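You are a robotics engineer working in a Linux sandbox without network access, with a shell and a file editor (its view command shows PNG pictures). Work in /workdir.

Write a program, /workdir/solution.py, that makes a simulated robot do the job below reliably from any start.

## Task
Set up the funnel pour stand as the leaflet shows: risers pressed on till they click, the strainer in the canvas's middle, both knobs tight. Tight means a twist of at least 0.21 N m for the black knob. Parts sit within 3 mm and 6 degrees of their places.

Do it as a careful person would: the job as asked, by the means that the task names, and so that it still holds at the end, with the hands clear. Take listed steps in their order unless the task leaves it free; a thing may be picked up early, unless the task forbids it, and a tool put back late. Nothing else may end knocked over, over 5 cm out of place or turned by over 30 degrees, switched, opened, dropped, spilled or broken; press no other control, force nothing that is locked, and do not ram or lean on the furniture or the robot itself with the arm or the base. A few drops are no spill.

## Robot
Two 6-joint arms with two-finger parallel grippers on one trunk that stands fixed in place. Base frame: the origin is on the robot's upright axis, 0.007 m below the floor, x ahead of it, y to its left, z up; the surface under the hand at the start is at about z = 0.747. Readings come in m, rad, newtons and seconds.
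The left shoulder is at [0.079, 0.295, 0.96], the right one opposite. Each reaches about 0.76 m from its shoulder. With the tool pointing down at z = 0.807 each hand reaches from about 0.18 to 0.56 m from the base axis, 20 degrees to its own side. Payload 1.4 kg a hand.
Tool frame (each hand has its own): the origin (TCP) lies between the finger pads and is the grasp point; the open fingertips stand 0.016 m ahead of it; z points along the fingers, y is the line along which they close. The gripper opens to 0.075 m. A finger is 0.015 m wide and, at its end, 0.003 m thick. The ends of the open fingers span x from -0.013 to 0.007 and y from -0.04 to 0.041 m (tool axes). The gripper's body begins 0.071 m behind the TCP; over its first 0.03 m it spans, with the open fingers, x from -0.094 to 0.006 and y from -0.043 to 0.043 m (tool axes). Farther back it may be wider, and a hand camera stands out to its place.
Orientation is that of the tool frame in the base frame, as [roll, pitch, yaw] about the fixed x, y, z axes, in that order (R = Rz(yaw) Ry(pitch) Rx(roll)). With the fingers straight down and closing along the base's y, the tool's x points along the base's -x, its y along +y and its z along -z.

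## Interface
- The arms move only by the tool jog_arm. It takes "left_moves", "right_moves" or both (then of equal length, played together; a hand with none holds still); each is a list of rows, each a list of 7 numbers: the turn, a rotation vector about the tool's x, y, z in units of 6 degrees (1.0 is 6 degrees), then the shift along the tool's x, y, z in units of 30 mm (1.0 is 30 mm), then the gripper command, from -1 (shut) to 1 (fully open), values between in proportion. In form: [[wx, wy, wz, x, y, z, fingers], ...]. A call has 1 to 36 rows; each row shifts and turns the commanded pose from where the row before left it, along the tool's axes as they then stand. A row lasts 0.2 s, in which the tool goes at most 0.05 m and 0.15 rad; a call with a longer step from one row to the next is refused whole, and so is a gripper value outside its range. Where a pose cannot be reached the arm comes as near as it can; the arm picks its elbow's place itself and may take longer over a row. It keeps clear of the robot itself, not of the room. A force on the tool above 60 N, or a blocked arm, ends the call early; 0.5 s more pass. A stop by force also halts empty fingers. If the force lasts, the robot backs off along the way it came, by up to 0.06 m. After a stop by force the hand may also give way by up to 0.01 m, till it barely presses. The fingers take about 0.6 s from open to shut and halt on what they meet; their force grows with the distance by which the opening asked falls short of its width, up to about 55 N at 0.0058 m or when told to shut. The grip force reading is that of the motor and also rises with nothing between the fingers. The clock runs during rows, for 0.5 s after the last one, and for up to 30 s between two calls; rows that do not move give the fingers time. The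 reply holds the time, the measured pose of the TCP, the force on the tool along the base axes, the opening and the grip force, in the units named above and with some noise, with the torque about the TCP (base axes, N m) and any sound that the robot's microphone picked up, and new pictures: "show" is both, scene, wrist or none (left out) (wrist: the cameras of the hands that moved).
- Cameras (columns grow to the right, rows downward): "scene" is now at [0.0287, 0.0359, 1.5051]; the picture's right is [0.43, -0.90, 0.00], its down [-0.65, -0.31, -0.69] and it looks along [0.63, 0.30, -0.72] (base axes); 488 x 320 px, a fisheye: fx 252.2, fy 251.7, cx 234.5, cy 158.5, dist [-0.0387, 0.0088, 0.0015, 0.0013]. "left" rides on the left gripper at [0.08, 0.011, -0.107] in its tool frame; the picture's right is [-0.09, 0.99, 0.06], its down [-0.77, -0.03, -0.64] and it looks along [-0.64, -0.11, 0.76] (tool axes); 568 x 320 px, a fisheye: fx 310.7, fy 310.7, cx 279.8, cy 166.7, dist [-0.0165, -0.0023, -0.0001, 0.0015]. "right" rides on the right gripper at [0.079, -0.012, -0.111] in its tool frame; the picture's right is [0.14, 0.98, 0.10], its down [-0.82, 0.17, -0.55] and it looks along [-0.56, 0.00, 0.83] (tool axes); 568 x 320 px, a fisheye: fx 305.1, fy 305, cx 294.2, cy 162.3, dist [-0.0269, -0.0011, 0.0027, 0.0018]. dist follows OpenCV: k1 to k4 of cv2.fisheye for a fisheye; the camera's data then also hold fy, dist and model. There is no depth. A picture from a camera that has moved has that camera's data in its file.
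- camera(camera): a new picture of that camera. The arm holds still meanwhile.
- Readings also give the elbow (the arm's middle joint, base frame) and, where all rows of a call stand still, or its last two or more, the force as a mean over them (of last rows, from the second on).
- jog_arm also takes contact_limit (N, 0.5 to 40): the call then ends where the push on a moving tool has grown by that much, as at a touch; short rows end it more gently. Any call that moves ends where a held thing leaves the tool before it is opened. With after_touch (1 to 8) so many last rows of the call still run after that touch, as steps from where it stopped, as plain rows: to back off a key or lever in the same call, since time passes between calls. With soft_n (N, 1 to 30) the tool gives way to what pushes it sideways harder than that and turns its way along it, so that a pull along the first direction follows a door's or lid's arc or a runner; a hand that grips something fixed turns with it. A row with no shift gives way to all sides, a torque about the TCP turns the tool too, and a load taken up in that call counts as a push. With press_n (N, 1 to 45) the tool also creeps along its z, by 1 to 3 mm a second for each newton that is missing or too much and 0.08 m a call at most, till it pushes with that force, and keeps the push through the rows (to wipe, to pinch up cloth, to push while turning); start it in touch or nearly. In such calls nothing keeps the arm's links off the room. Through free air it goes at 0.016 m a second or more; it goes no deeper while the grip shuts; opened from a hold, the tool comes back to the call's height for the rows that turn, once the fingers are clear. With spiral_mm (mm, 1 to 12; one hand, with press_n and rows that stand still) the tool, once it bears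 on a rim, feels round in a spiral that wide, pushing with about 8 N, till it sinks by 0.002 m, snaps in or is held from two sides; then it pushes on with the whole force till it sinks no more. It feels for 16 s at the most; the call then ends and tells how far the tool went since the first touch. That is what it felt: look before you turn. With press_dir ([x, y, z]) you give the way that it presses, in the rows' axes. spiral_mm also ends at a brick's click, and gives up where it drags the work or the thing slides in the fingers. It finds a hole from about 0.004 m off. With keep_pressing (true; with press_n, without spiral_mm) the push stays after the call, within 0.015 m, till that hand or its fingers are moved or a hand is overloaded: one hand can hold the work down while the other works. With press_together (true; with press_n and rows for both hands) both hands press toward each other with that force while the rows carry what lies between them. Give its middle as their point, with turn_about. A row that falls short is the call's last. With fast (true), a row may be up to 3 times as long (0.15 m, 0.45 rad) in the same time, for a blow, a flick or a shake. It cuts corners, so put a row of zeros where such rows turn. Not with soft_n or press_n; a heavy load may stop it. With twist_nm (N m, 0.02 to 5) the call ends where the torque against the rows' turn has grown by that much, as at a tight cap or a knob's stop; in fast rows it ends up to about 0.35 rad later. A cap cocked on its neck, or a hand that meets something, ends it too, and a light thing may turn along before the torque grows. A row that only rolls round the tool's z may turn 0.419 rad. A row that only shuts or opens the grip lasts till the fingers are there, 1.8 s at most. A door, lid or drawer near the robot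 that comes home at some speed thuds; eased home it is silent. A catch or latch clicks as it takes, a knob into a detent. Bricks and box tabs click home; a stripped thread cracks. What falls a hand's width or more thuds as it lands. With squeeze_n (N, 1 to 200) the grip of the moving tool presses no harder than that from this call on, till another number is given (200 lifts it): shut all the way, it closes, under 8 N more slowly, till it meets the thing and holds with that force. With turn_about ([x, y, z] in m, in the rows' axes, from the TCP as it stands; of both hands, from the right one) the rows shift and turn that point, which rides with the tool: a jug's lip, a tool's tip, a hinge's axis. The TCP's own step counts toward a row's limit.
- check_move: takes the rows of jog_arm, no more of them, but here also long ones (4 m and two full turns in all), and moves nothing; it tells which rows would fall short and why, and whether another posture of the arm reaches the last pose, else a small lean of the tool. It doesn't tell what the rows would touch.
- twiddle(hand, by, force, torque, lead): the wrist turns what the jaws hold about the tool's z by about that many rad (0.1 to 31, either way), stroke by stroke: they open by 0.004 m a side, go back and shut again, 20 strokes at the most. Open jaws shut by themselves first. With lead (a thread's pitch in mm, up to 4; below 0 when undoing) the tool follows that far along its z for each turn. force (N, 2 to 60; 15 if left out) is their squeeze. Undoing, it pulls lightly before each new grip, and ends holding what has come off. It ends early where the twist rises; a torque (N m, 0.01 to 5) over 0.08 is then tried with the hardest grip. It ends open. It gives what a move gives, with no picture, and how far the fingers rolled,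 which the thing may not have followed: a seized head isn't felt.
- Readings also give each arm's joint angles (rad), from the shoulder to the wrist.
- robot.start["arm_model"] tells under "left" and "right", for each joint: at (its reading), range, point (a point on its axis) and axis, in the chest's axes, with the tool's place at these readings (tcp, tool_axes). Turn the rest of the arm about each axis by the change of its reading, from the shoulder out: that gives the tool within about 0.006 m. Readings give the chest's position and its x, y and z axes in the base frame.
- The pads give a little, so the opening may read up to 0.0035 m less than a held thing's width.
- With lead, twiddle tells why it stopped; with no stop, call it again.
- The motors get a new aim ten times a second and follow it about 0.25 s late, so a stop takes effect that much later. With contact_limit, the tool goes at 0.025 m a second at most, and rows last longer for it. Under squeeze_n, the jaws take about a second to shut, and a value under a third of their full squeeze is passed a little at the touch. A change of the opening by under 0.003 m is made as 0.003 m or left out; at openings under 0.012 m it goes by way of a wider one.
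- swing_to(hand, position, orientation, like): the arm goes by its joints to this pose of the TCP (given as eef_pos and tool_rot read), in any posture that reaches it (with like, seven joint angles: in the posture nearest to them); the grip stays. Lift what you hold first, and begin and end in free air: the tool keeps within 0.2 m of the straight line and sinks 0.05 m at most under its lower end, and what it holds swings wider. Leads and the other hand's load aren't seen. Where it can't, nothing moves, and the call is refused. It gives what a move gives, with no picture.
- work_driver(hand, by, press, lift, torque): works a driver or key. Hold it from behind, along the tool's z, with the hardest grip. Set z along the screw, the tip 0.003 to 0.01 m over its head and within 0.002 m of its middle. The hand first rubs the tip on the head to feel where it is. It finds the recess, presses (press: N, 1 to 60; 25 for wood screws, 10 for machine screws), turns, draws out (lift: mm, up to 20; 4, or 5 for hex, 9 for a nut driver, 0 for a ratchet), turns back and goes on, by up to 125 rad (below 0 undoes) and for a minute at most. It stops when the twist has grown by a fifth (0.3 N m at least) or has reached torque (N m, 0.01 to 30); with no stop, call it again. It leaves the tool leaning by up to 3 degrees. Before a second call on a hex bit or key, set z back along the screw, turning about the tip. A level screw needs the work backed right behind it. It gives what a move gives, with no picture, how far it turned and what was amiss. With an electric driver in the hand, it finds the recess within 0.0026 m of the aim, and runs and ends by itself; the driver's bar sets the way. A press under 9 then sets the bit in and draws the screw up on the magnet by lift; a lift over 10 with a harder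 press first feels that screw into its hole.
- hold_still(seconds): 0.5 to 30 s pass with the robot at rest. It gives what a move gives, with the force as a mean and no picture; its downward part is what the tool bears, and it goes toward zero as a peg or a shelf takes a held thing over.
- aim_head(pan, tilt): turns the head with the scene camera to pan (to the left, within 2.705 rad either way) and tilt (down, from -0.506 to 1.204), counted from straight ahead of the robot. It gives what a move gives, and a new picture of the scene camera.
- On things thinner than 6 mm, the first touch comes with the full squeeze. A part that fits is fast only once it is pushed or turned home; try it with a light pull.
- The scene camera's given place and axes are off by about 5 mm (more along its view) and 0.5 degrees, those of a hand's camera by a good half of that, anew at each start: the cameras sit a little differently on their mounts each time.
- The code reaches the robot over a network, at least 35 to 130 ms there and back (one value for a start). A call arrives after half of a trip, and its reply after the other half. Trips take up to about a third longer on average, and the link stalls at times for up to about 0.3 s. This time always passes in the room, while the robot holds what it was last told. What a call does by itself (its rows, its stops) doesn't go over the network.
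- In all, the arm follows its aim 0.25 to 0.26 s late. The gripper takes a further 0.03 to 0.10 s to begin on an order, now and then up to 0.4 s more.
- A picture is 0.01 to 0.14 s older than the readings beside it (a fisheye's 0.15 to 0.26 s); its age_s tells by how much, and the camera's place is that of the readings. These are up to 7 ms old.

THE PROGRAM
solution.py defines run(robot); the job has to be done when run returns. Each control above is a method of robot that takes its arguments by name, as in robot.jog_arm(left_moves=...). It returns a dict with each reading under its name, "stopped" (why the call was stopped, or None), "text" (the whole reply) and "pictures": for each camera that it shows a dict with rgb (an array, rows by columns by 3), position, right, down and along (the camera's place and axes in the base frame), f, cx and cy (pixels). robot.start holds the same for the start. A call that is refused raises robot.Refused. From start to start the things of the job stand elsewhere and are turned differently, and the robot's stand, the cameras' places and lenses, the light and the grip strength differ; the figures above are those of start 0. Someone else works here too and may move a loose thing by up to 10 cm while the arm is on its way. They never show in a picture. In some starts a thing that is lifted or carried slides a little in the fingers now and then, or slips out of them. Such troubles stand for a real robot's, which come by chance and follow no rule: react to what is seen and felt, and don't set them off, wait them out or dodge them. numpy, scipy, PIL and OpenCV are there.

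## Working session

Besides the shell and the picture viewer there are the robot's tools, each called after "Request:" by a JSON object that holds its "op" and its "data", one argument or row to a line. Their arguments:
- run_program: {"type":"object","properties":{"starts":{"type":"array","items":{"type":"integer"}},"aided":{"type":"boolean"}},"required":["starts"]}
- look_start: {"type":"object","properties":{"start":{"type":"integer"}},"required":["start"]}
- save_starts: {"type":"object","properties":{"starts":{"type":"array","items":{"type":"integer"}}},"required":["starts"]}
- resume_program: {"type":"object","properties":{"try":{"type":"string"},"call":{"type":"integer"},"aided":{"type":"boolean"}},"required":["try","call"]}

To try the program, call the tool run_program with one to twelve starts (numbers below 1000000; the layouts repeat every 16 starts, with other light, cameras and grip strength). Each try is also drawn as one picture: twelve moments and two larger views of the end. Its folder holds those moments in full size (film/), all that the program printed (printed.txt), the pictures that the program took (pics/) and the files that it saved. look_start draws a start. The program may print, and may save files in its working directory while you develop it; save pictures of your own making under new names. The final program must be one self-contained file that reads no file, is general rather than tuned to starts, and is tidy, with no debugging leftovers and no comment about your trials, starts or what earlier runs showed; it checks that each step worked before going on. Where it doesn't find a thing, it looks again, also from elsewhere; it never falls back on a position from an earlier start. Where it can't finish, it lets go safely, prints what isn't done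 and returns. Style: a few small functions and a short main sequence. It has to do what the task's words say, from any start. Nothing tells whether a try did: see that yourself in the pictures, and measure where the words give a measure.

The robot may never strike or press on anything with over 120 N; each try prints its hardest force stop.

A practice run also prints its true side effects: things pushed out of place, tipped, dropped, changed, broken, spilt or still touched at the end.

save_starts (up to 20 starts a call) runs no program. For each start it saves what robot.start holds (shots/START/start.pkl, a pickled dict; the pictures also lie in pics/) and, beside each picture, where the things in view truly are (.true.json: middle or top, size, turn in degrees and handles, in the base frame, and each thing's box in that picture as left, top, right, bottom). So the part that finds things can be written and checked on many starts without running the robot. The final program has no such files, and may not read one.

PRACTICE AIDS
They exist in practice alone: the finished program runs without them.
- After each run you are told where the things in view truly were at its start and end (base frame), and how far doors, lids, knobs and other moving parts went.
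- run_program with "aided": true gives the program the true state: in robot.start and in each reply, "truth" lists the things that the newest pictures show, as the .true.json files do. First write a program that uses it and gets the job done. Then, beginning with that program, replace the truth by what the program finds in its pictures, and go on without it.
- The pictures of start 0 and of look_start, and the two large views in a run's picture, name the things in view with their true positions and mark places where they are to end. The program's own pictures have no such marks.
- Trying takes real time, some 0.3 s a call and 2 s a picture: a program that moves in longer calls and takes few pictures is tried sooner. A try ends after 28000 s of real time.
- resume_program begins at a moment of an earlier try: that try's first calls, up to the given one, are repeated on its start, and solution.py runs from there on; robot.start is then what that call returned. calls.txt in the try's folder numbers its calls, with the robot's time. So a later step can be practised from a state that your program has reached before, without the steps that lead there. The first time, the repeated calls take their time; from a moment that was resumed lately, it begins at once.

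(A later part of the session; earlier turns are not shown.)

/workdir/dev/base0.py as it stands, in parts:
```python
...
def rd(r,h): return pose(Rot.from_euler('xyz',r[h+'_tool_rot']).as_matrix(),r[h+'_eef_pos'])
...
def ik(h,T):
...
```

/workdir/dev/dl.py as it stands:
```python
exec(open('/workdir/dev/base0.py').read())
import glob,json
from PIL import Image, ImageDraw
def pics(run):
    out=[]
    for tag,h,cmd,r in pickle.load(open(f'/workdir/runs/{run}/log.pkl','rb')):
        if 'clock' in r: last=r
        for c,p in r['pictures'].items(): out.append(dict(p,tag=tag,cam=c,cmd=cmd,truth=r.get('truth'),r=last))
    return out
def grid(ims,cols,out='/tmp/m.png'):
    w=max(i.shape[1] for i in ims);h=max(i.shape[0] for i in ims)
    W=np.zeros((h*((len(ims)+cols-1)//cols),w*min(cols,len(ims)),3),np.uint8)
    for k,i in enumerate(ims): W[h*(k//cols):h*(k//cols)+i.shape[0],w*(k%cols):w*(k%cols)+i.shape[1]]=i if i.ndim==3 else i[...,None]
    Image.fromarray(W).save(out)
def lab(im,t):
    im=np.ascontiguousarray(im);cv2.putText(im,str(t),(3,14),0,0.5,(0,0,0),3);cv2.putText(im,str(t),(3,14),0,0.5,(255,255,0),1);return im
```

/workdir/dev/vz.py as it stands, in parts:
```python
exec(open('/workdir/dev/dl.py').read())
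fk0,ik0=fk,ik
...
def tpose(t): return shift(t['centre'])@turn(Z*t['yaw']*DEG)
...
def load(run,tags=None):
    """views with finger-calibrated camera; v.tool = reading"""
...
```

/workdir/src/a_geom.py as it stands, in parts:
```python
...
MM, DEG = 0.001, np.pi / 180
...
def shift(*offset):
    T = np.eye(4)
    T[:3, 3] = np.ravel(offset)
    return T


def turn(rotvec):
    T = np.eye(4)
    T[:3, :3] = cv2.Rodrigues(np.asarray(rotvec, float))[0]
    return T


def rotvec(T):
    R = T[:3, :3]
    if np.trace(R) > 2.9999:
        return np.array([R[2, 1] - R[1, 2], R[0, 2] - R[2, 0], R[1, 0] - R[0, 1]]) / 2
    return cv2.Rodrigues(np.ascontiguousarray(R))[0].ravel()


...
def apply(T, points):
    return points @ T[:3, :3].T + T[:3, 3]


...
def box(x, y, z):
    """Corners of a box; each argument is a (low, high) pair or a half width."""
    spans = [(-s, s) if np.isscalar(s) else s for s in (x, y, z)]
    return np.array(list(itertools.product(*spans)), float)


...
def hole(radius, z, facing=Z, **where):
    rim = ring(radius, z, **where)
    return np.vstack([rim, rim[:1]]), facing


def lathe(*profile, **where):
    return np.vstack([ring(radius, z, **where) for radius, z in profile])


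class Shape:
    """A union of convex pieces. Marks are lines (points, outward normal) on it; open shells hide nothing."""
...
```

```bash
cd /workdir && cat dev/e6.py; cat > /tmp/t.py <<'E'
exec(open('/workdir/dev/dl.py').read())
import re
from collections import Counter
C=Counter()
for f in glob.glob('/workdir/runs/*/log.pkl'):
    for e in pickle.load(open(f,'rb')):
        for l in e[-1]['text'].split('\n'): C[re.sub(r'-?\d+\.?\d*','#',l).replace('left','right')[:200]]+=1
for l,n in C.most_common()[14:40]: print(n,l)
L=pickle.load(open(f'/workdir/runs/009_start0/log.pkl','rb'))
for tag,h,cmd,r in L[:26]:
    if 'clock' in r: print(tag,r['clock'],cmd[:3,3].round(3),((rd(r,h)[:3,3]-cmd[:3,3])*1e3).round(1),((ik(h,cmd)-ik(h,rd(r,h)))*1e3).round(0))
E
python3 /tmp/t.py
```

```text
def run(robot):
    R=Hand(robot,'right');R.rep=lambda tag='':None;h='right'
    def swing(T):
        R.r=robot.swing_to(hand=h,position=T[:3,3].tolist(),orientation=Rot.from_matrix(T[:3,:3]).as_euler('xyz').tolist(),like=np.insert(ik(h,T),2,0).tolist());R.cmd=T.copy();LOG.append(('swing',h,T,R.r))
    def hold(s):
        R.r=robot.hold_still(seconds=s);LOG.append(('hold',h,R.cmd,R.r))
    T0=pose(Rz(20)@Ry(-30)@DOWN,[0.6,-0.2,0.88])
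    up=lambda z:pose(p=[0,0,z])@T0
    swing(up(0.04));hold(1)
    for k in range(6):
        R.go(T0,0.002,still=2,tag='slow');R.go(up(0.04),0.005,tag='upslow')
    swing(up(0.04))
    for k in range(6):
        R.go(T0,0.002,still=2,tag='slow');R.goq(up(0.04),tag='upfast')
    swing(T0);hold(30);hold(30);swing(T0);swing(up(-0.003));swing(up(-0.02))
    T0=pose(DOWN,[0.38,-0.11,0.80]);R.goq(up(0.08));R.grip(-1,4);swing(up(0.05));R.go(T0,0.005,tag='near')
    for lim in (3,6,10):
        R.go(up(-0.08),0.003,tag=f'touch{lim}',contact_limit=lim);print(R.r['text'][:0],R.r['stopped'],R.T[:3,3]);R.cmd=R.T;hold(1)
        R.go(T0,0.005,tag='back')
    R.go(up(-0.03),0.003,tag='near')
    for f in (2,5,15):
        R.jog([[0]*6+[-1]]*10,f'press{f}',press_n=f);print(R.T[:3,3])
    R.cmd=R.T;hold(1);R.go(T0,0.005,tag='back')
230 taken
3 stopped in row # (right hand): the force on the tool changed by as much as was asked; the commanded pose now lies on the row's line, as far along as the tool got
swing 1.1 [ 0.6  -0.2   0.92] [-10.2 -15.6  -2.4] [ 22.  15. -23. -34. -28. -57.]
hold 2.7 [ 0.6  -0.2   0.92] [-6.1 -3.8  2.6] [  2.  16. -13. -19. -12.  -9.]
slow 7.8 [ 0.6  -0.2   0.88] [ 0.9 -2.9 14. ] [  2.  23.  10. -16. -12.  -8.]
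upslow 10.2 [ 0.6  -0.2   0.92] [ 0.2 -2.9  2.3] [  2.  15. -21.  16. -11.  -8.]
slow 15.3 [ 0.6  -0.2   0.88] [-0.7 -3.3  9.8] [  3.  20.   1. -13. -11.  -7.]
upslow 17.7 [ 0.6  -0.2   0.92] [-0.5 -3.1 -0.8] [  2.  16. -34.  25. -12.  -8.]
slow 22.8 [ 0.6  -0.2   0.88] [-2.1 -3.5  7.2] [  3.  22. -11.  -7. -10.  -7.]
upslow 25.2 [ 0.6  -0.2   0.92] [-4.3 -3.9 -8.3] [  3.  17. -59.  32. -12.  -8.]
slow 30.4 [ 0.6  -0.2   0.88] [-4.6 -3.9  2.8] [  3.  22. -26.  -1. -10.  -6.]
upslow 32.7 [ 0.6  -0.2   0.92] [ -6.9  -4.3 -13.5] [  3.  20. -82.  43. -11.  -7.]
slow 37.9 [ 0.6  -0.2   0.88] [-5.9 -4.5 -0.1] [  4.  23. -38.   6. -10.  -7.]
upslow 40.2 [ 0.6  -0.2   0.92] [ -7.   -5.2 -14.4] [  4.  18. -83.  43. -11.  -5.]
slow 45.4 [ 0.6  -0.2   0.88] [-8.  -4.7 -3.8] [  4.  24. -53.  14.  -9.  -5.]
upslow 47.7 [ 0.6  -0.2   0.92] [ -9.6  -4.9 -20. ] [  3.  17. -99.  50. -10.  -5.]
swing 48.5 [ 0.6  -0.2   0.92] [ 3.3 -2.5  7.3] [  3.  15.  -5.  15. -10.  -5.]
slow 53.7 [ 0.6  -0.2   0.88] [ 0.3 -2.9 12.3] [  3.  20.   9. -18.  -9.  -4.]
upfast 54.5 [ 0.6  -0.2   0.92] [ 0.7 -2.9 -2.4] [  2.  16. -42.  38. -11.  -5.]
slow 59.7 [ 0.6  -0.2   0.88] [-0.5 -2.8 11.1] [  2.  21.   3. -14. -10.  -5.]
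upfast 60.4 [ 0.6  -0.2   0.92] [ 3.2 -2.4 -0.2] [  2.  17. -40.  47. -11.  -6.]
slow 65.6 [ 0.6  -0.2   0.88] [-2.6 -3.4  6.4] [  3.  21. -13.  -7.  -9.  -5.]
upfast 66.3 [ 0.6  -0.2   0.92] [ 5.4 -2.4  2.8] [  3.  16. -29.  46. -10.  -5.]
slow 71.5 [ 0.6  -0.2   0.88] [-3.8 -3.6  5.2] [  3.  22. -18.  -6. -10.  -5.]
upfast 72.2 [ 0.6  -0.2   0.92] [-0.5 -3.  -8.2] [  2.  17. -65.  55. -11.  -6.]
slow 77.4 [ 0.6  -0.2   0.88] [-5.8 -4.1  2. ] [  3.  23. -30.  -2. -11.  -6.]
upfast 78.2 [ 0.6  -0.2   0.92] [ 2.4 -2.8 -3.5] [  3.  16. -48.  52. -10.  -5.]
slow 83.3 [ 0.6  -0.2   0.88] [-7.8 -4.5 -1.1] [  3.  24. -41.   1. -10.  -5.]
```

```bash
cd /workdir && ls shots/0 shots/0/pics; cat > /tmp/t.py <<'E'
import json,glob
from collections import Counter
for s in range(16):
    T={}
    for f in glob.glob(f'/workdir/shots/{s}/**/*.true.json',recursive=True):
        d=json.load(open(f))
        d=d if isinstance(d,list) else d.get('things',d)
        for t in d: T[(t['name'],tuple(t['centre']))]=t
    c=Counter(k[0] for k in T)
    want={'yellow riser':4,'black knob':2,'square post':2,'drip pan':1,'primed canvas':1,'pink strainer':1,'oak bridge':1,'purple funnel':1,'white funnel':1,'teal funnel':1,'funnel stand':1,'wooden trestle':1,'wooden rest':1,'leaflet':1}
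    p=[t for t in T.values() if t['name']=='drip pan'][0]
    print(s,p['centre'],p['yaw'],'missing',{k:n-c[k] for k,n in want.items() if c[k]!=n})
print(set(c)-set(want)); print([t for t in T.values() if t['name'] in('leaflet','square post','wooden trestle','oak bridge')])
E
python3 /tmp/t.py
```

```text
shots/0:
pics
start.pkl

shots/0/pics:
000_left.json
000_left.png
000_left.true.json
000_right.json
000_right.png
000_right.true.json
000_scene.json
000_scene.png
000_scene.true.json
0 [0.502, 0.194, 0.764] -89.0 missing {'funnel stand': 1, 'wooden rest': 1, 'leaflet': 1}
1 [0.449, -0.011, 0.755] -84.0 missing {'funnel stand': 1, 'wooden rest': 1, 'leaflet': 1}
2 [0.591, 0.04, 0.766] 88.0 missing {'funnel stand': 1, 'wooden rest': 1, 'leaflet': 1}
3 [0.42, 0.065, 0.758] -91.0 missing {'funnel stand': 1, 'wooden rest': 1, 'leaflet': 1}
4 [0.543, -0.017, 0.75] 83.0 missing {'funnel stand': 1, 'wooden rest': 1, 'leaflet': 1}
5 [0.45, 0.048, 0.752] -83.0 missing {'funnel stand': 1, 'wooden rest': 1, 'leaflet': 1}
6 [0.497, 0.251, 0.755] -73.0 missing {'funnel stand': 1, 'wooden rest': 1, 'leaflet': 1}
7 [0.558, -0.061, 0.757] -79.0 missing {'funnel stand': 1, 'wooden trestle': 1, 'wooden rest': 1, 'leaflet': 1}
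8 [0.538, -0.104, 0.761] -88.0 missing {'funnel stand': 1, 'wooden rest': 1, 'leaflet': 1}
9 [0.556, 0.032, 0.762] -74.0 missing {'funnel stand': 1, 'wooden rest': 1, 'leaflet': 1}
10 [0.562, 0.045, 0.763] -77.0 missing {'funnel stand': 1, 'wooden rest': 1, 'leaflet': 1}
11 [0.4, 0.108, 0.748] -87.0 missing {'wooden trestle': 1, 'wooden rest': 1, 'leaflet': 1}
12 [0.555, -0.07, 0.765] -90.0 missing {'funnel stand': 1, 'wooden rest': 1, 'leaflet': 1}
13 [0.454, 0.026, 0.753] 90.0 missing {'funnel stand': 1, 'wooden trestle': 1, 'leaflet': 1}
14 [0.458, 0.031, 0.751] 76.0 missing {'funnel stand': 1, 'wooden rest': 1, 'leaflet': 1}
15 [0.47, 0.082, 0.76] -97.0 missing {'funnel stand': 1, 'wooden rest': 1, 'leaflet': 1}
set()
[{'name': 'square post', 'centre': [0.259, 0.31, 0.753], 'size': [0.02, 0.02, 0.142], 'yaw': 86.0, 'tilt': 90, 'foot_top_z': [0.743, 0.763], 'box': [411, -33, 524, 22]}, {'name': 'square post', 'centre': [0.305, 0.296, 0.753], 'size': [0.02, 0.02, 0.142], 'yaw': 95.0, 'tilt': 90, 'foot_top_z': [0.743, 0.763], 'box': [402, -2, 515, 62]}, {'name': 'oak bridge', 'centre': [0.296, 0.061, 0.762], 'size': [0.29, 0.036, 0.01], 'yaw': 83.0, 'tilt': 0, 'foot_top_z': [0.757, 0.767], 'box': [122, 26, 401, 78]}, {'name': 'wooden trestle', 'centre': [0.282, 0.061, 0.75], 'size': [0.192, 0.06, 0.014], 'yaw': -90.0, 'tilt': 0, 'foot_top_z': [0.743, 0.757], 'box': [157, -11, 351, 77]}]
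```

```bash
cd /workdir && cat dev/fitpan2.py | head -30; python3 - <<'E'
exec(open('/workdir/dev/dl.py').read())
for s in (0,2,7,8):
    T={}
    for p in pics(f'005_start{s}'):
        for t in p['truth'] or []:
            if t['name'] in('leaflet','wooden rest','primed canvas','drip pan') or 'leaf' in t['name']: T[t['name']]=t
    for t in T.values(): print(s,{k:v for k,v in t.items() if k!='box'})
E
```

```text
exec(open('dev/vz.py').read())
def pan(sx,so,si,px,py,pr,ph,fl,sw,sw2,s0,s1,sh,sb,rim=0):
    return Shape([box((s*sx-so,s*sx+so),so,(fl,34)) for s in(-1,1)]+[lathe((pr,fl),(pr,ph),x=a*px,y=b*py,sides=12) for a in(-1,1) for b in(-1,1)]+[box((-sw,sw2),(-s0,-s1),(sb,sh))],
      [hole(si*2**.5,34,x=s*sx,sides=4) for s in(-1,1)],[np.vstack([rrect(154.5,95,12,17),rrect(153,93.5,11,19),rrect(152,92,10,0)])][:rim],step=2)
par={'sx': 125, 'so': 16.97, 'si': 10.28, 'px': 42,'py':42,  'pr': 4.07, 'ph': 18.2, 'fl': 8.55, 'sw': 59.76,'sw2':60, 's0': 95.37, 's1': 90.26, 'sh': 19.87,  'sb': 11.54}
D=[]
S=pan(**par,rim=1);S0=pan(**par)
for run in (0,2,7,8):
    V,tr=load(f'005_start{run}',['pan']);t=[t for t in tr if t['name']=='drip pan'][0];T=tpose(t)@shift(0,0,-.017)
    for v in V:
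        F,s,_=max([fit([v],S,d@T,[.02]*3+[.1]*3,widths=(8,5,2.5,1.3)) for d in slide(v,S,T,40,3)],key=lambda c:c[1]);v.run=run;v.T=T;v.F=F
        if s>0.4 and v.outline(S0,F)[3].sum()>400: D.append([[v],F])
print(len(D))
par,sc=bundle(pan,par,D,['sx'])
S0=pan(**par)
out=[]
for d,s in zip(D,sc):
    v=d[0][0];F,s,I=fit([v],S0,d[1],[.02]*3+[.1]*3)
    true=v.T@inv(F)@v.tool;q=ik0(v.h,v.tool)
    out.append(dict(run=v.run,h=v.h,q=q,qc=ik0(v.h,v.cmd),rel=inv(v.tool)@F,F=F,I=I,T=v.T,s=s,tag=v.tag))
    A=turn(-Z*q[0]*SIDE[v.h]);U=[MM]*3+[DEG]*3
    if v.run in(0,8): print(v.run,v.h[0],round(s,2),q.round(1),(gap(A@v.tool,A@true)/U).round(1),'rim',(gap(F,v.F)/U).round(1))
pickle.dump(out,open('dev/armdata.pkl','wb'))
grid([draw(d[0][0],[(S,d[1])],1.7) for d in [D[9],D[11]]],2)
0 {'name': 'drip pan', 'centre': [0.502, 0.194, 0.764], 'size': [0.31, 0.19, 0.034], 'yaw': -89.0, 'tilt': 0, 'foot_top_z': [0.747, 0.781]}
0 {'name': 'primed canvas', 'centre': [0.49, 0.463, 0.792], 'size': [0.15, 0.15, 0.017], 'yaw': 92.0, 'tilt': 0, 'foot_top_z': [0.783, 0.8]}
0 {'name': 'wooden rest', 'centre': [0.478, 0.46, 0.772], 'size': [0.07, 0.07, 0.05], 'yaw': -88.0, 'tilt': 0, 'foot_top_z': [0.747, 0.797]}
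2 {'name': 'drip pan', 'centre': [0.591, 0.04, 0.766], 'size': [0.31, 0.19, 0.034], 'yaw': 88.0, 'tilt': 0, 'foot_top_z': [0.749, 0.783]}
2 {'name': 'primed canvas', 'centre': [0.599, 0.315, 0.794], 'size': [0.15, 0.15, 0.017], 'yaw': 81.0, 'tilt': 0, 'foot_top_z': [0.786, 0.803]}
2 {'name': 'wooden rest', 'centre': [0.596, 0.304, 0.774], 'size': [0.07, 0.07, 0.05], 'yaw': -94.0, 'tilt': 0, 'foot_top_z': [0.749, 0.799]}
7 {'name': 'drip pan', 'centre': [0.558, -0.061, 0.757], 'size': [0.31, 0.19, 0.034], 'yaw': -79.0, 'tilt': 0, 'foot_top_z': [0.74, 0.774]}
7 {'name': 'primed canvas', 'centre': [0.667, 0.204, 0.785], 'size': [0.15, 0.15, 0.017], 'yaw': 89.0, 'tilt': 0, 'foot_top_z': [0.777, 0.794]}
7 {'name': 'wooden rest', 'centre': [0.666, 0.206, 0.765], 'size': [0.07, 0.07, 0.05], 'yaw': -127.0, 'tilt': 0, 'foot_top_z': [0.74, 0.79]}
8 {'name': 'drip pan', 'centre': [0.538, -0.104, 0.761], 'size': [0.31, 0.19, 0.034], 'yaw': -88.0, 'tilt': 0, 'foot_top_z': [0.744, 0.778]}
8 {'name': 'primed canvas', 'centre': [0.577, 0.169, 0.789], 'size': [0.15, 0.15, 0.017], 'yaw': 61.0, 'tilt': 0, 'foot_top_z': [0.781, 0.798]}
8 {'name': 'wooden rest', 'centre': [0.583, 0.17, 0.769], 'size': [0.07, 0.07, 0.05], 'yaw': -101.0, 'tilt': 0, 'foot_top_z': [0.744, 0.794]}
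```

```bash
cd /workdir && cat > src/c_models.py <<'E'


# ---------------------------------------------------------------- the robot's shape and joints

FINGER_OUTLINE = np.array([(6.0, 23.1, -63), (8.2, 22.3, -52.7), (7.6, 6.35, -12.9), (7.4, 1.8, 13.4),
                           (5.5, 0.05, 16.85), (-7.15, -0.45, 13.3), (-41.7, 1.2, -27.4)])
FINGER_TIP = np.array([(7, 0, 16), (7, 2, 16), (-7, 0, 15), (-7, 2, 15), (7, 2, -65), (7, 14, -65), (-74, 2, -65)])
FINGER_ROOT = np.array([(7.5, 1, -12), (7.5, 6, -12), (8, 23, -53), (8, 23, -70), (8, 3, -70), (-40, 3, -70)])
FINGERS = {side: Shape([piece * [1, side, 1] for piece in (FINGER_TIP, FINGER_ROOT)]) for side in (1, -1)}
SLIDE = Shape([box((-94, -18), 58, (-90, -60)), box((-20, 8), (-60, 0), (-80, -61))])
TRUNK = Shape([box((-100, 70), 80, (600, 1600)), box((-50, 100), 345, (860, 990))])

# Balls (x, y, z, radius) that fill the moving parts, for keeping clear of things.
FINGER_BALLS = MM * np.array([(5, 1, 14, 2), (-5, 1, 13, 2), (3.5, 1, 4, 3.5), (-11, 1, 4, 3.5), (2, 2, -8, 5),
                              (-10, 2, -8, 5), (-20, 2, -8, 5), (0, 5, -22, 7), (-16, 4, -22, 6), (-31, 3, -22, 6),
                              (-2, 8, -38, 10), (-24, 7, -38, 9), (-44, 4, -38, 8), (-4, 12, -56, 12),
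                              (-30, 11, -56, 11), (-58, 9, -56, 10), (-84, 6, -66, 10)])
HAND_BALLS = MM * np.array([(x, y, -80, 15) for x in (-79, -44, -9) for y in (-31, 0, 31)]
                           + [(-44, 0, z, 31) for z in (-110, -140, -170)]
                           + [(20, 0, -105, 14), (50, 0, -110, 14), (88, -12, -118, 24), (88, 12, -118, 24)])
WRIST_BALLS = MM * np.array([(0, 0, 0, 36), (-20, 0, 40, 34), (-45, 0, 74, 34)])
FOREARM_BALLS = MM * np.array([(-60, 0, z, 33) for z in (60, 110, 160, 205)])

JOINT_LOW = np.array([-2.583, -1.535, 0.3, -1.535, 0.035, -2.059])
JOINT_HIGH = np.array([3.019, 2.059, 3.054, 1.535, 3.106, 2.059])
DOWN = turn(np.pi * Y)


def links(side, q):
    """The poses of forearm, wrist and tool at joint angles q, for the right (side 1) or left (-1) arm."""
    q = np.moveaxis(q, -1, 0)
    shoulder = shift(0.06, -0.3 * side, 0.96) @ spin(Z, side * q[0]) @ shift(0.02 * X) @ spin(Y, q[1])
    forearm = shoulder @ shift(0.264 * Z) @ spin(Y, q[2])
    wrist = forearm @ shift(-0.06, 0, 0.245) @ spin(Y, q[3])
    roll = wrist @ shift(0.074 * Z) @ spin(X, side * (q[4] - np.pi / 2)) @ spin(Z, side * q[5])
    return forearm, wrist, roll @ shift(0.044, 0, 0.1663)


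def joint_angles(side, tool):
    """The inverse of links. A pose out of reach gives an elbow angle below its limit."""
    R = tool[..., :3, :3]
    x, y, z = np.moveaxis(tool[..., :3, 3] - R @ [0.044, 0, 0.1663] - [0.06, -0.3 * side, 0.96], -1, 0)
    heading = np.arctan2(y, x)
    R = spin(Z, -heading)[..., :3, :3] @ R
    pitch = np.arctan2(R[..., 0, 2], R[..., 2, 2]) % (2 * np.pi)
    yaw, roll = -np.arcsin(R[..., 1, 2].clip(-1, 1)), np.arctan2(R[..., 1, 0], R[..., 1, 1])
    out, up = np.hypot(x, y) - 0.02 - 0.074 * np.sin(pitch), z - 0.074 * np.cos(pitch)
    upper, fore = 0.264, np.hypot(0.06, 0.245)
    bend = np.arccos(((out ** 2 + up ** 2 - upper ** 2 - fore ** 2) / (2 * upper * fore)).clip(-1, 1))
    shoulder = np.arctan2(out, up) - np.arctan2(fore * np.sin(bend), upper + fore * np.cos(bend))
    elbow = bend + np.arctan2(0.06, 0.245)
    return np.stack([side * heading, shoulder, elbow, pitch - shoulder - elbow, np.pi / 2 + side * yaw, side * roll], -1)


def strain(q):
    """A cost that grows as joints near their limits."""
    room = np.minimum(q - JOINT_LOW, JOINT_HIGH - q)
    return np.where(room.min(axis=-1) > 0.05, 40 * (np.maximum(0.25 - room, 0) ** 2).sum(axis=-1), np.inf)


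# ---------------------------------------------------------------- the kit

def grips(points, tilts, depth, leans=(0,)):
    """Tool poses in a part's frame that close along its y on a point, depth ahead of the TCP."""
    return np.array([shift(np.array(point) * MM) @ spin(X, lean * DEG) @ spin(Y, tilt * DEG) @ DOWN @ shift(-depth * MM * Z)
                     for point in points for lean in leans for tilt in tilts])


def lying(tilt, height, middle):
    """A resting pose: the part's axis tilted, with the point at `middle` along it at `height`."""
    return shift(height * MM * Z) @ spin(Y, tilt * DEG) @ shift(-middle * MM * Z)


class Kind:
    """What is known of a sort of thing. `sides` counts its equal turns about its own z."""

    def __init__(self, shape, sides, rests=(), grips=None, width=0.0, squeeze=200):
        self.shape, self.sides, self.grips, self.width, self.squeeze = shape, sides, grips, width * MM, squeeze
        self.spins = spin(Z, np.arange(sides) * 2 * np.pi / sides)
        self.rests = [np.eye(4), *rests]
        self.middle = shape.corners[:, 2].max() / 2 * Z


ROUND = 24
PAN_FLOOR, POST_LENGTH, SPAN, PEG = 8.5, 126.0, 125.0, 42.0
PAN_FITTINGS = ([box((s * SPAN - 17, s * SPAN + 17), 17, (PAN_FLOOR, 34)) for s in (-1, 1)]
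                + [lathe((4.05, PAN_FLOOR), (4.05, 18.2), x=a * PEG, y=b * PEG, sides=12) for a in (-1, 1) for b in (-1, 1)]
                + [box(60, (-95.4, -90.3), (11.6, 20))])
SOCKET_MOUTHS = [hole(14.55, 34, x=s * SPAN, sides=4) for s in (-1, 1)]
PAN_RIM = np.vstack([lathe((10, 0), (12, 17), (11, 19), x=a * 142.3, y=b * 82.8, sides=16) for a in (-1, 1) for b in (-1, 1)])
PAN_DETAIL = Shape(PAN_FITTINGS, SOCKET_MOUTHS, step=3)
PAN_BODY = Shape([*PAN_FITTINGS, box(155, 95, (0, PAN_FLOOR))]
                 + [box(*span, (0, 20)) * [s, s, 1] for s in (-1, 1) for span in ((155, (89, 95)), ((149, 155), 95))])
PAN = Kind(Shape(PAN_FITTINGS, SOCKET_MOUTHS, [PAN_RIM], step=8), 1)
STAND = Kind(Shape([box(100, 30, (0, 4)), box(100, 22, (4, 36))], [hole(10, 36, x=x) for x in (-70, 0, 70)], step=8), 2)
TRESTLE = Shape([box(100, 45, (0, 14))])
REST = Shape([lathe((55, 0), (55, 36))])

RISER = Kind(Shape([lathe((15, 0), (15, 30)), lathe((6.7, 30), (6.7, 36.5), (3.8, 39))], [hole(4.5, 0, -Z)]), ROUND,
             [lying(90, 15, 19.5)], grips([(0, 0, 18)], np.arange(-135, 136, 7.5), 6), 30)
KNOB = Kind(Shape([lathe((17.2, 4), (17.2, 16), sides=8), lathe((9, 0), (9, 4))], [hole(4.3, 16), hole(4.3, 0, -Z)]), 8,
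            [], grips([(0, 0, 11.5)], np.arange(-67.5, 46, 7.5), 8), 32, 25)
STRAINER = Kind(Shape([lathe((18.6, 0), (25.8, 24.5))]), ROUND,
                [], grips([(0, 0, 24)], np.arange(-60, 46, 7.5), 5), 51.5, 7)
FUNNEL = Kind(Shape([lathe((3.8, 0), (8.9, 16), (8.9, 25)), lathe((12.4, 25), (12.4, 27), (23, 51), (23, 66))]), ROUND,
              [lying(71, 14.3, 33), lying(180, 33, 33)], grips([(0, 0, 58)], np.arange(-120, 121, 7.5), 4), 46, 12)
POST = Kind(Shape([box(10, 10, (0, POST_LENGTH)), lathe((3.7, POST_LENGTH), (3.7, 140), (2.6, 142), sides=12)], step=6), 4,
            [lying(90, 10, 71)], grips([(0, 0, 70), (0, 0, 100)], np.arange(-127.5, 128, 7.5), 9), 20)
BRIDGE = Kind(Shape([box(145, 17.8, (0, 10))], [hole(4.5, 10, x=x) for x in (-SPAN, SPAN)]
                    + [hole(9.6, 10, x=x) for x in (-56, 0, 56)], step=8), 2,
              [], grips([(x, 0, 5) for x in (-28, 0, 28)], np.arange(-45, 46, 15), 8, (0, -15, 15)), 36)
CANVAS_EDGE = [shift(x * MM, y * MM, 8.5 * MM) @ spin(Z, heading * DEG) @ spin(Y, np.pi / 2) @ spin(Z, roll * DEG)
               for x, y in ((-65, -30), (-65, 0), (-65, 30)) for heading in range(-30, 31, 15) for roll in (-90, 90)]
CANVAS = Kind(Shape([box(75, 75, (0, 17))], step=8), 4, [], np.array(CANVAS_EDGE), 17)
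E
python3 - <<'E'
p='/workdir/src/a_geom.py';s=open(p).read()
s=s.replace('''def rotvec(T):''','''def spin(axis, angles):
    """Turns about one axis, for one angle or an array of them."""
    K = np.zeros((4, 4))
    K[:3, :3] = np.cross(np.eye(3), axis)
    angles = np.asarray(angles)[..., None, None]
    return np.eye(4) + np.sin(angles) * K + (1 - np.cos(angles)) * (K @ K)


def rotvec(T):''')
s=s.replace('''    return points @ T[:3, :3].T + T[:3, 3]''','''    return points @ np.swapaxes(T[..., :3, :3], -1, -2) + (T[:3, 3] if T.ndim == 2 else T[..., None, :3, 3])''')
open(p,'w').write(s)
E
cat > dev/reach.py <<'E'
exec(open('/workdir/dev/vz.py').read())
def things(s):
    T={}
    for f in glob.glob(f'/workdir/shots/{s}/**/*.true.json',recursive=True):
        d=json.load(open(f));d=d if isinstance(d,list) else d.get('things',d)
        for t in d: T[(t['name'],tuple(t['centre']))]=t
    return list(T.values())
def ok(side,T): return np.isfinite(strain(joint_angles(side,T)))
if __name__=='__main__':
  for s in range(16):
    T=things(s);P=[tpose(t) for t in T if t['name']=='drip pan'][0]@shift(0,0,-.017)
    o=f'{s:2d} {P[:2,3].round(2)} '
    az=np.arange(0,360,5)*DEG
    for x in (-1,1):
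        G=P@shift(x*.125,0,.1445);o+='| '
        for side in (1,-1):
            g=grips([(0,0,11.5)],[0,-15,-30,-45],8)
            f=ok(side,G@spin(Z,az)[:,None]@g);o+='RL'[side<0]+str(f.sum(0)*5)+' '
    for side in (1,-1):
        f=ok(side,P@shift(0,0,.15)@BRIDGE.spins[:,None]@BRIDGE.grips).any(0).reshape(3,3,7);o+=f' br{f[:,0].sum()},{f[:,1:].sum()}'
    C=[tpose(t) for t in T if t['name']=='primed canvas'][0]
    print(o)
    o='     canvas'
    for nm,c,side in (('pick',C[:3,3],-1),('L',P[:3,3]+.047*Z,-1),('R',P[:3,3]+.047*Z,1)):
        a=np.arange(-180,180,10)
        f=sum(ok(side,shift(c)@spin(Z,a*DEG)@shift(-.065,0,0)@spin(Y,100*DEG)@spin(Z,r*DEG))*k for r,k in((90,1),(-90,2)))
        o+=f' {nm} '+''.join('.ab#'[i] for i in f)
    print(o)
E
python3 dev/reach.py
```

```text
 0 [0.5  0.19] | R[0 0 0 0] L[240 230 195 180] | R[  0   0  55 115] L[ 10 135 160 160]  br0,1 br21,35
     canvas pick ..............bbbb......aaa......... L ..........bbbb......a#aa............ R ..................##########b.......
 1 [ 0.45 -0.01] | R[  0   0 100 130] L[240 230 210 190] | R[240 230 205 185] L[  0   0   0 110]  br19,32 br8,17
     canvas pick ............bbbb.....a#aa........... L ........bb#b.....aaaa............... R ...............bbbb......a#aa.......
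 2 [0.59 0.04] | R[  0   0  75 125] L[ 0  0  0 30] | R[0 0 0 0] L[  0   0 100 130]  br0,4 br0,14
     canvas pick ............bb#bb...aa#aa........... L ..........b###bba####a.............. R ................b##########.........
 3 [0.42 0.06] | R[ 0  0  0 95] L[245 225 210 190] | R[245 225 205 185] L[  5 125 155 160]  br8,15 br20,36
     canvas pick ............abbb.......aaab......... L ........bbbb......aaaa.............. R ................bb#bb....aa#aa......
 4 [ 0.54 -0.02] | R[ 55 175 170 165] L[ 0  0  0 55] | R[ 0  0  0 55] L[  0   0 135 150]  br4,10 br3,18
     canvas pick .............##########............. L .........b###b..aa##a............... R ...............bb#bb...aa#aa........
 5 [0.45 0.05] | R[  0   0   0 100] L[245 225 210 190] | R[140 230 190 180] L[  0   0 105 135]  br11,22 br12,24
     canvas pick .............bbbb......aaa.......... L ........bbbb......a#aa.............. R ................bb#b.....a#aa.......
 6 [0.5  0.25] | R[0 0 0 0] L[240 230 210 190] | R[ 0  0  0 55] L[ 25 145 160 160]  br0,0 br21,40
     canvas pick ..............bbbb......aaaa........ L ...........bbbb......aaaa........... R ..................aa########b.......
 7 [ 0.56 -0.06] | R[  0   0   0 105] L[  0   0 140 150] | R[  0   0 130 150] L[0 0 0 0]  br0,25 br2,4
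     canvas pick ............b##########............. L .........b##########a............... R ...............b##bb...a##a.........
 8 [ 0.54 -0.1 ] | R[  0   0  70 120] L[  0   0 110 140] | R[ 55 170 170 165] L[0 0 0 0]  br15,27 br0,4
     canvas pick ...........b##b....aa#aa............ L .........###########................ R ..............bb#bb....a#aa.........
 9 [0.56 0.03] | R[ 0  0  0 45] L[ 60 175 170 165] | R[  0   0  75 125] L[ 0  0  0 10]  br0,9 br4,8
     canvas pick ............bb#bb....a##a........... L .........bb##bb..a###a.............. R ................b##########a........
10 [0.56 0.04] | R[0 0 0 0] L[ 35 160 165 165] | R[  0   0  65 115] L[ 0  0  0 35]  br0,7 br4,8
     canvas pick ............bbbb.....aaaa........... L .........bb##bb..aa##a.............. R ................b##########a........
11 [0.4  0.11] | R[ 0  0  0 75] L[245 225 210 185] | R[240 230 200 180] L[125 225 185 175]  br7,14 br21,40
     canvas pick ............abbb.......aaaa......... L .........bbb.......aaa.............. R .................bb#b.....a#aa......
12 [ 0.56 -0.07] | R[ 0  0  0 90] L[  0   0 105 135] | R[  0 120 155 160] L[0 0 0 0]  br9,22 br0,4
     canvas pick ...........bb#b....aa#aa............ L .........b##########a............... R ...............b##b....a##a.........
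13 [0.45 0.03] | R[240 230 200 180] L[  0   0  95 135] | R[  0   0   0 105] L[240 225 215 185]  br8,15 br15,30
     canvas pick ............bbb.......aaa........... L ........bbbb......a#aa.............. R ................bb#b.....a#aa.......
14 [0.46 0.03] | R[240 230 210 190] L[  0   0 130 150] | R[ 0  0  0 85] L[200 225 195 175]  br8,15 br21,33
     canvas pick ............bbbb......aaaa.......... L ........bbbb......a#aa.............. R ................bb#b.....a#aa.......
15 [0.47 0.08] | R[0 0 0 0] L[240 225 200 185] | R[ 95 205 185 175] L[  0   0 145 155]  br5,10 br21,36
     canvas pick ............bbbb.......aaa.......... L .........bb#b......aaa.............. R ................bb##bb..aa##a.......
```

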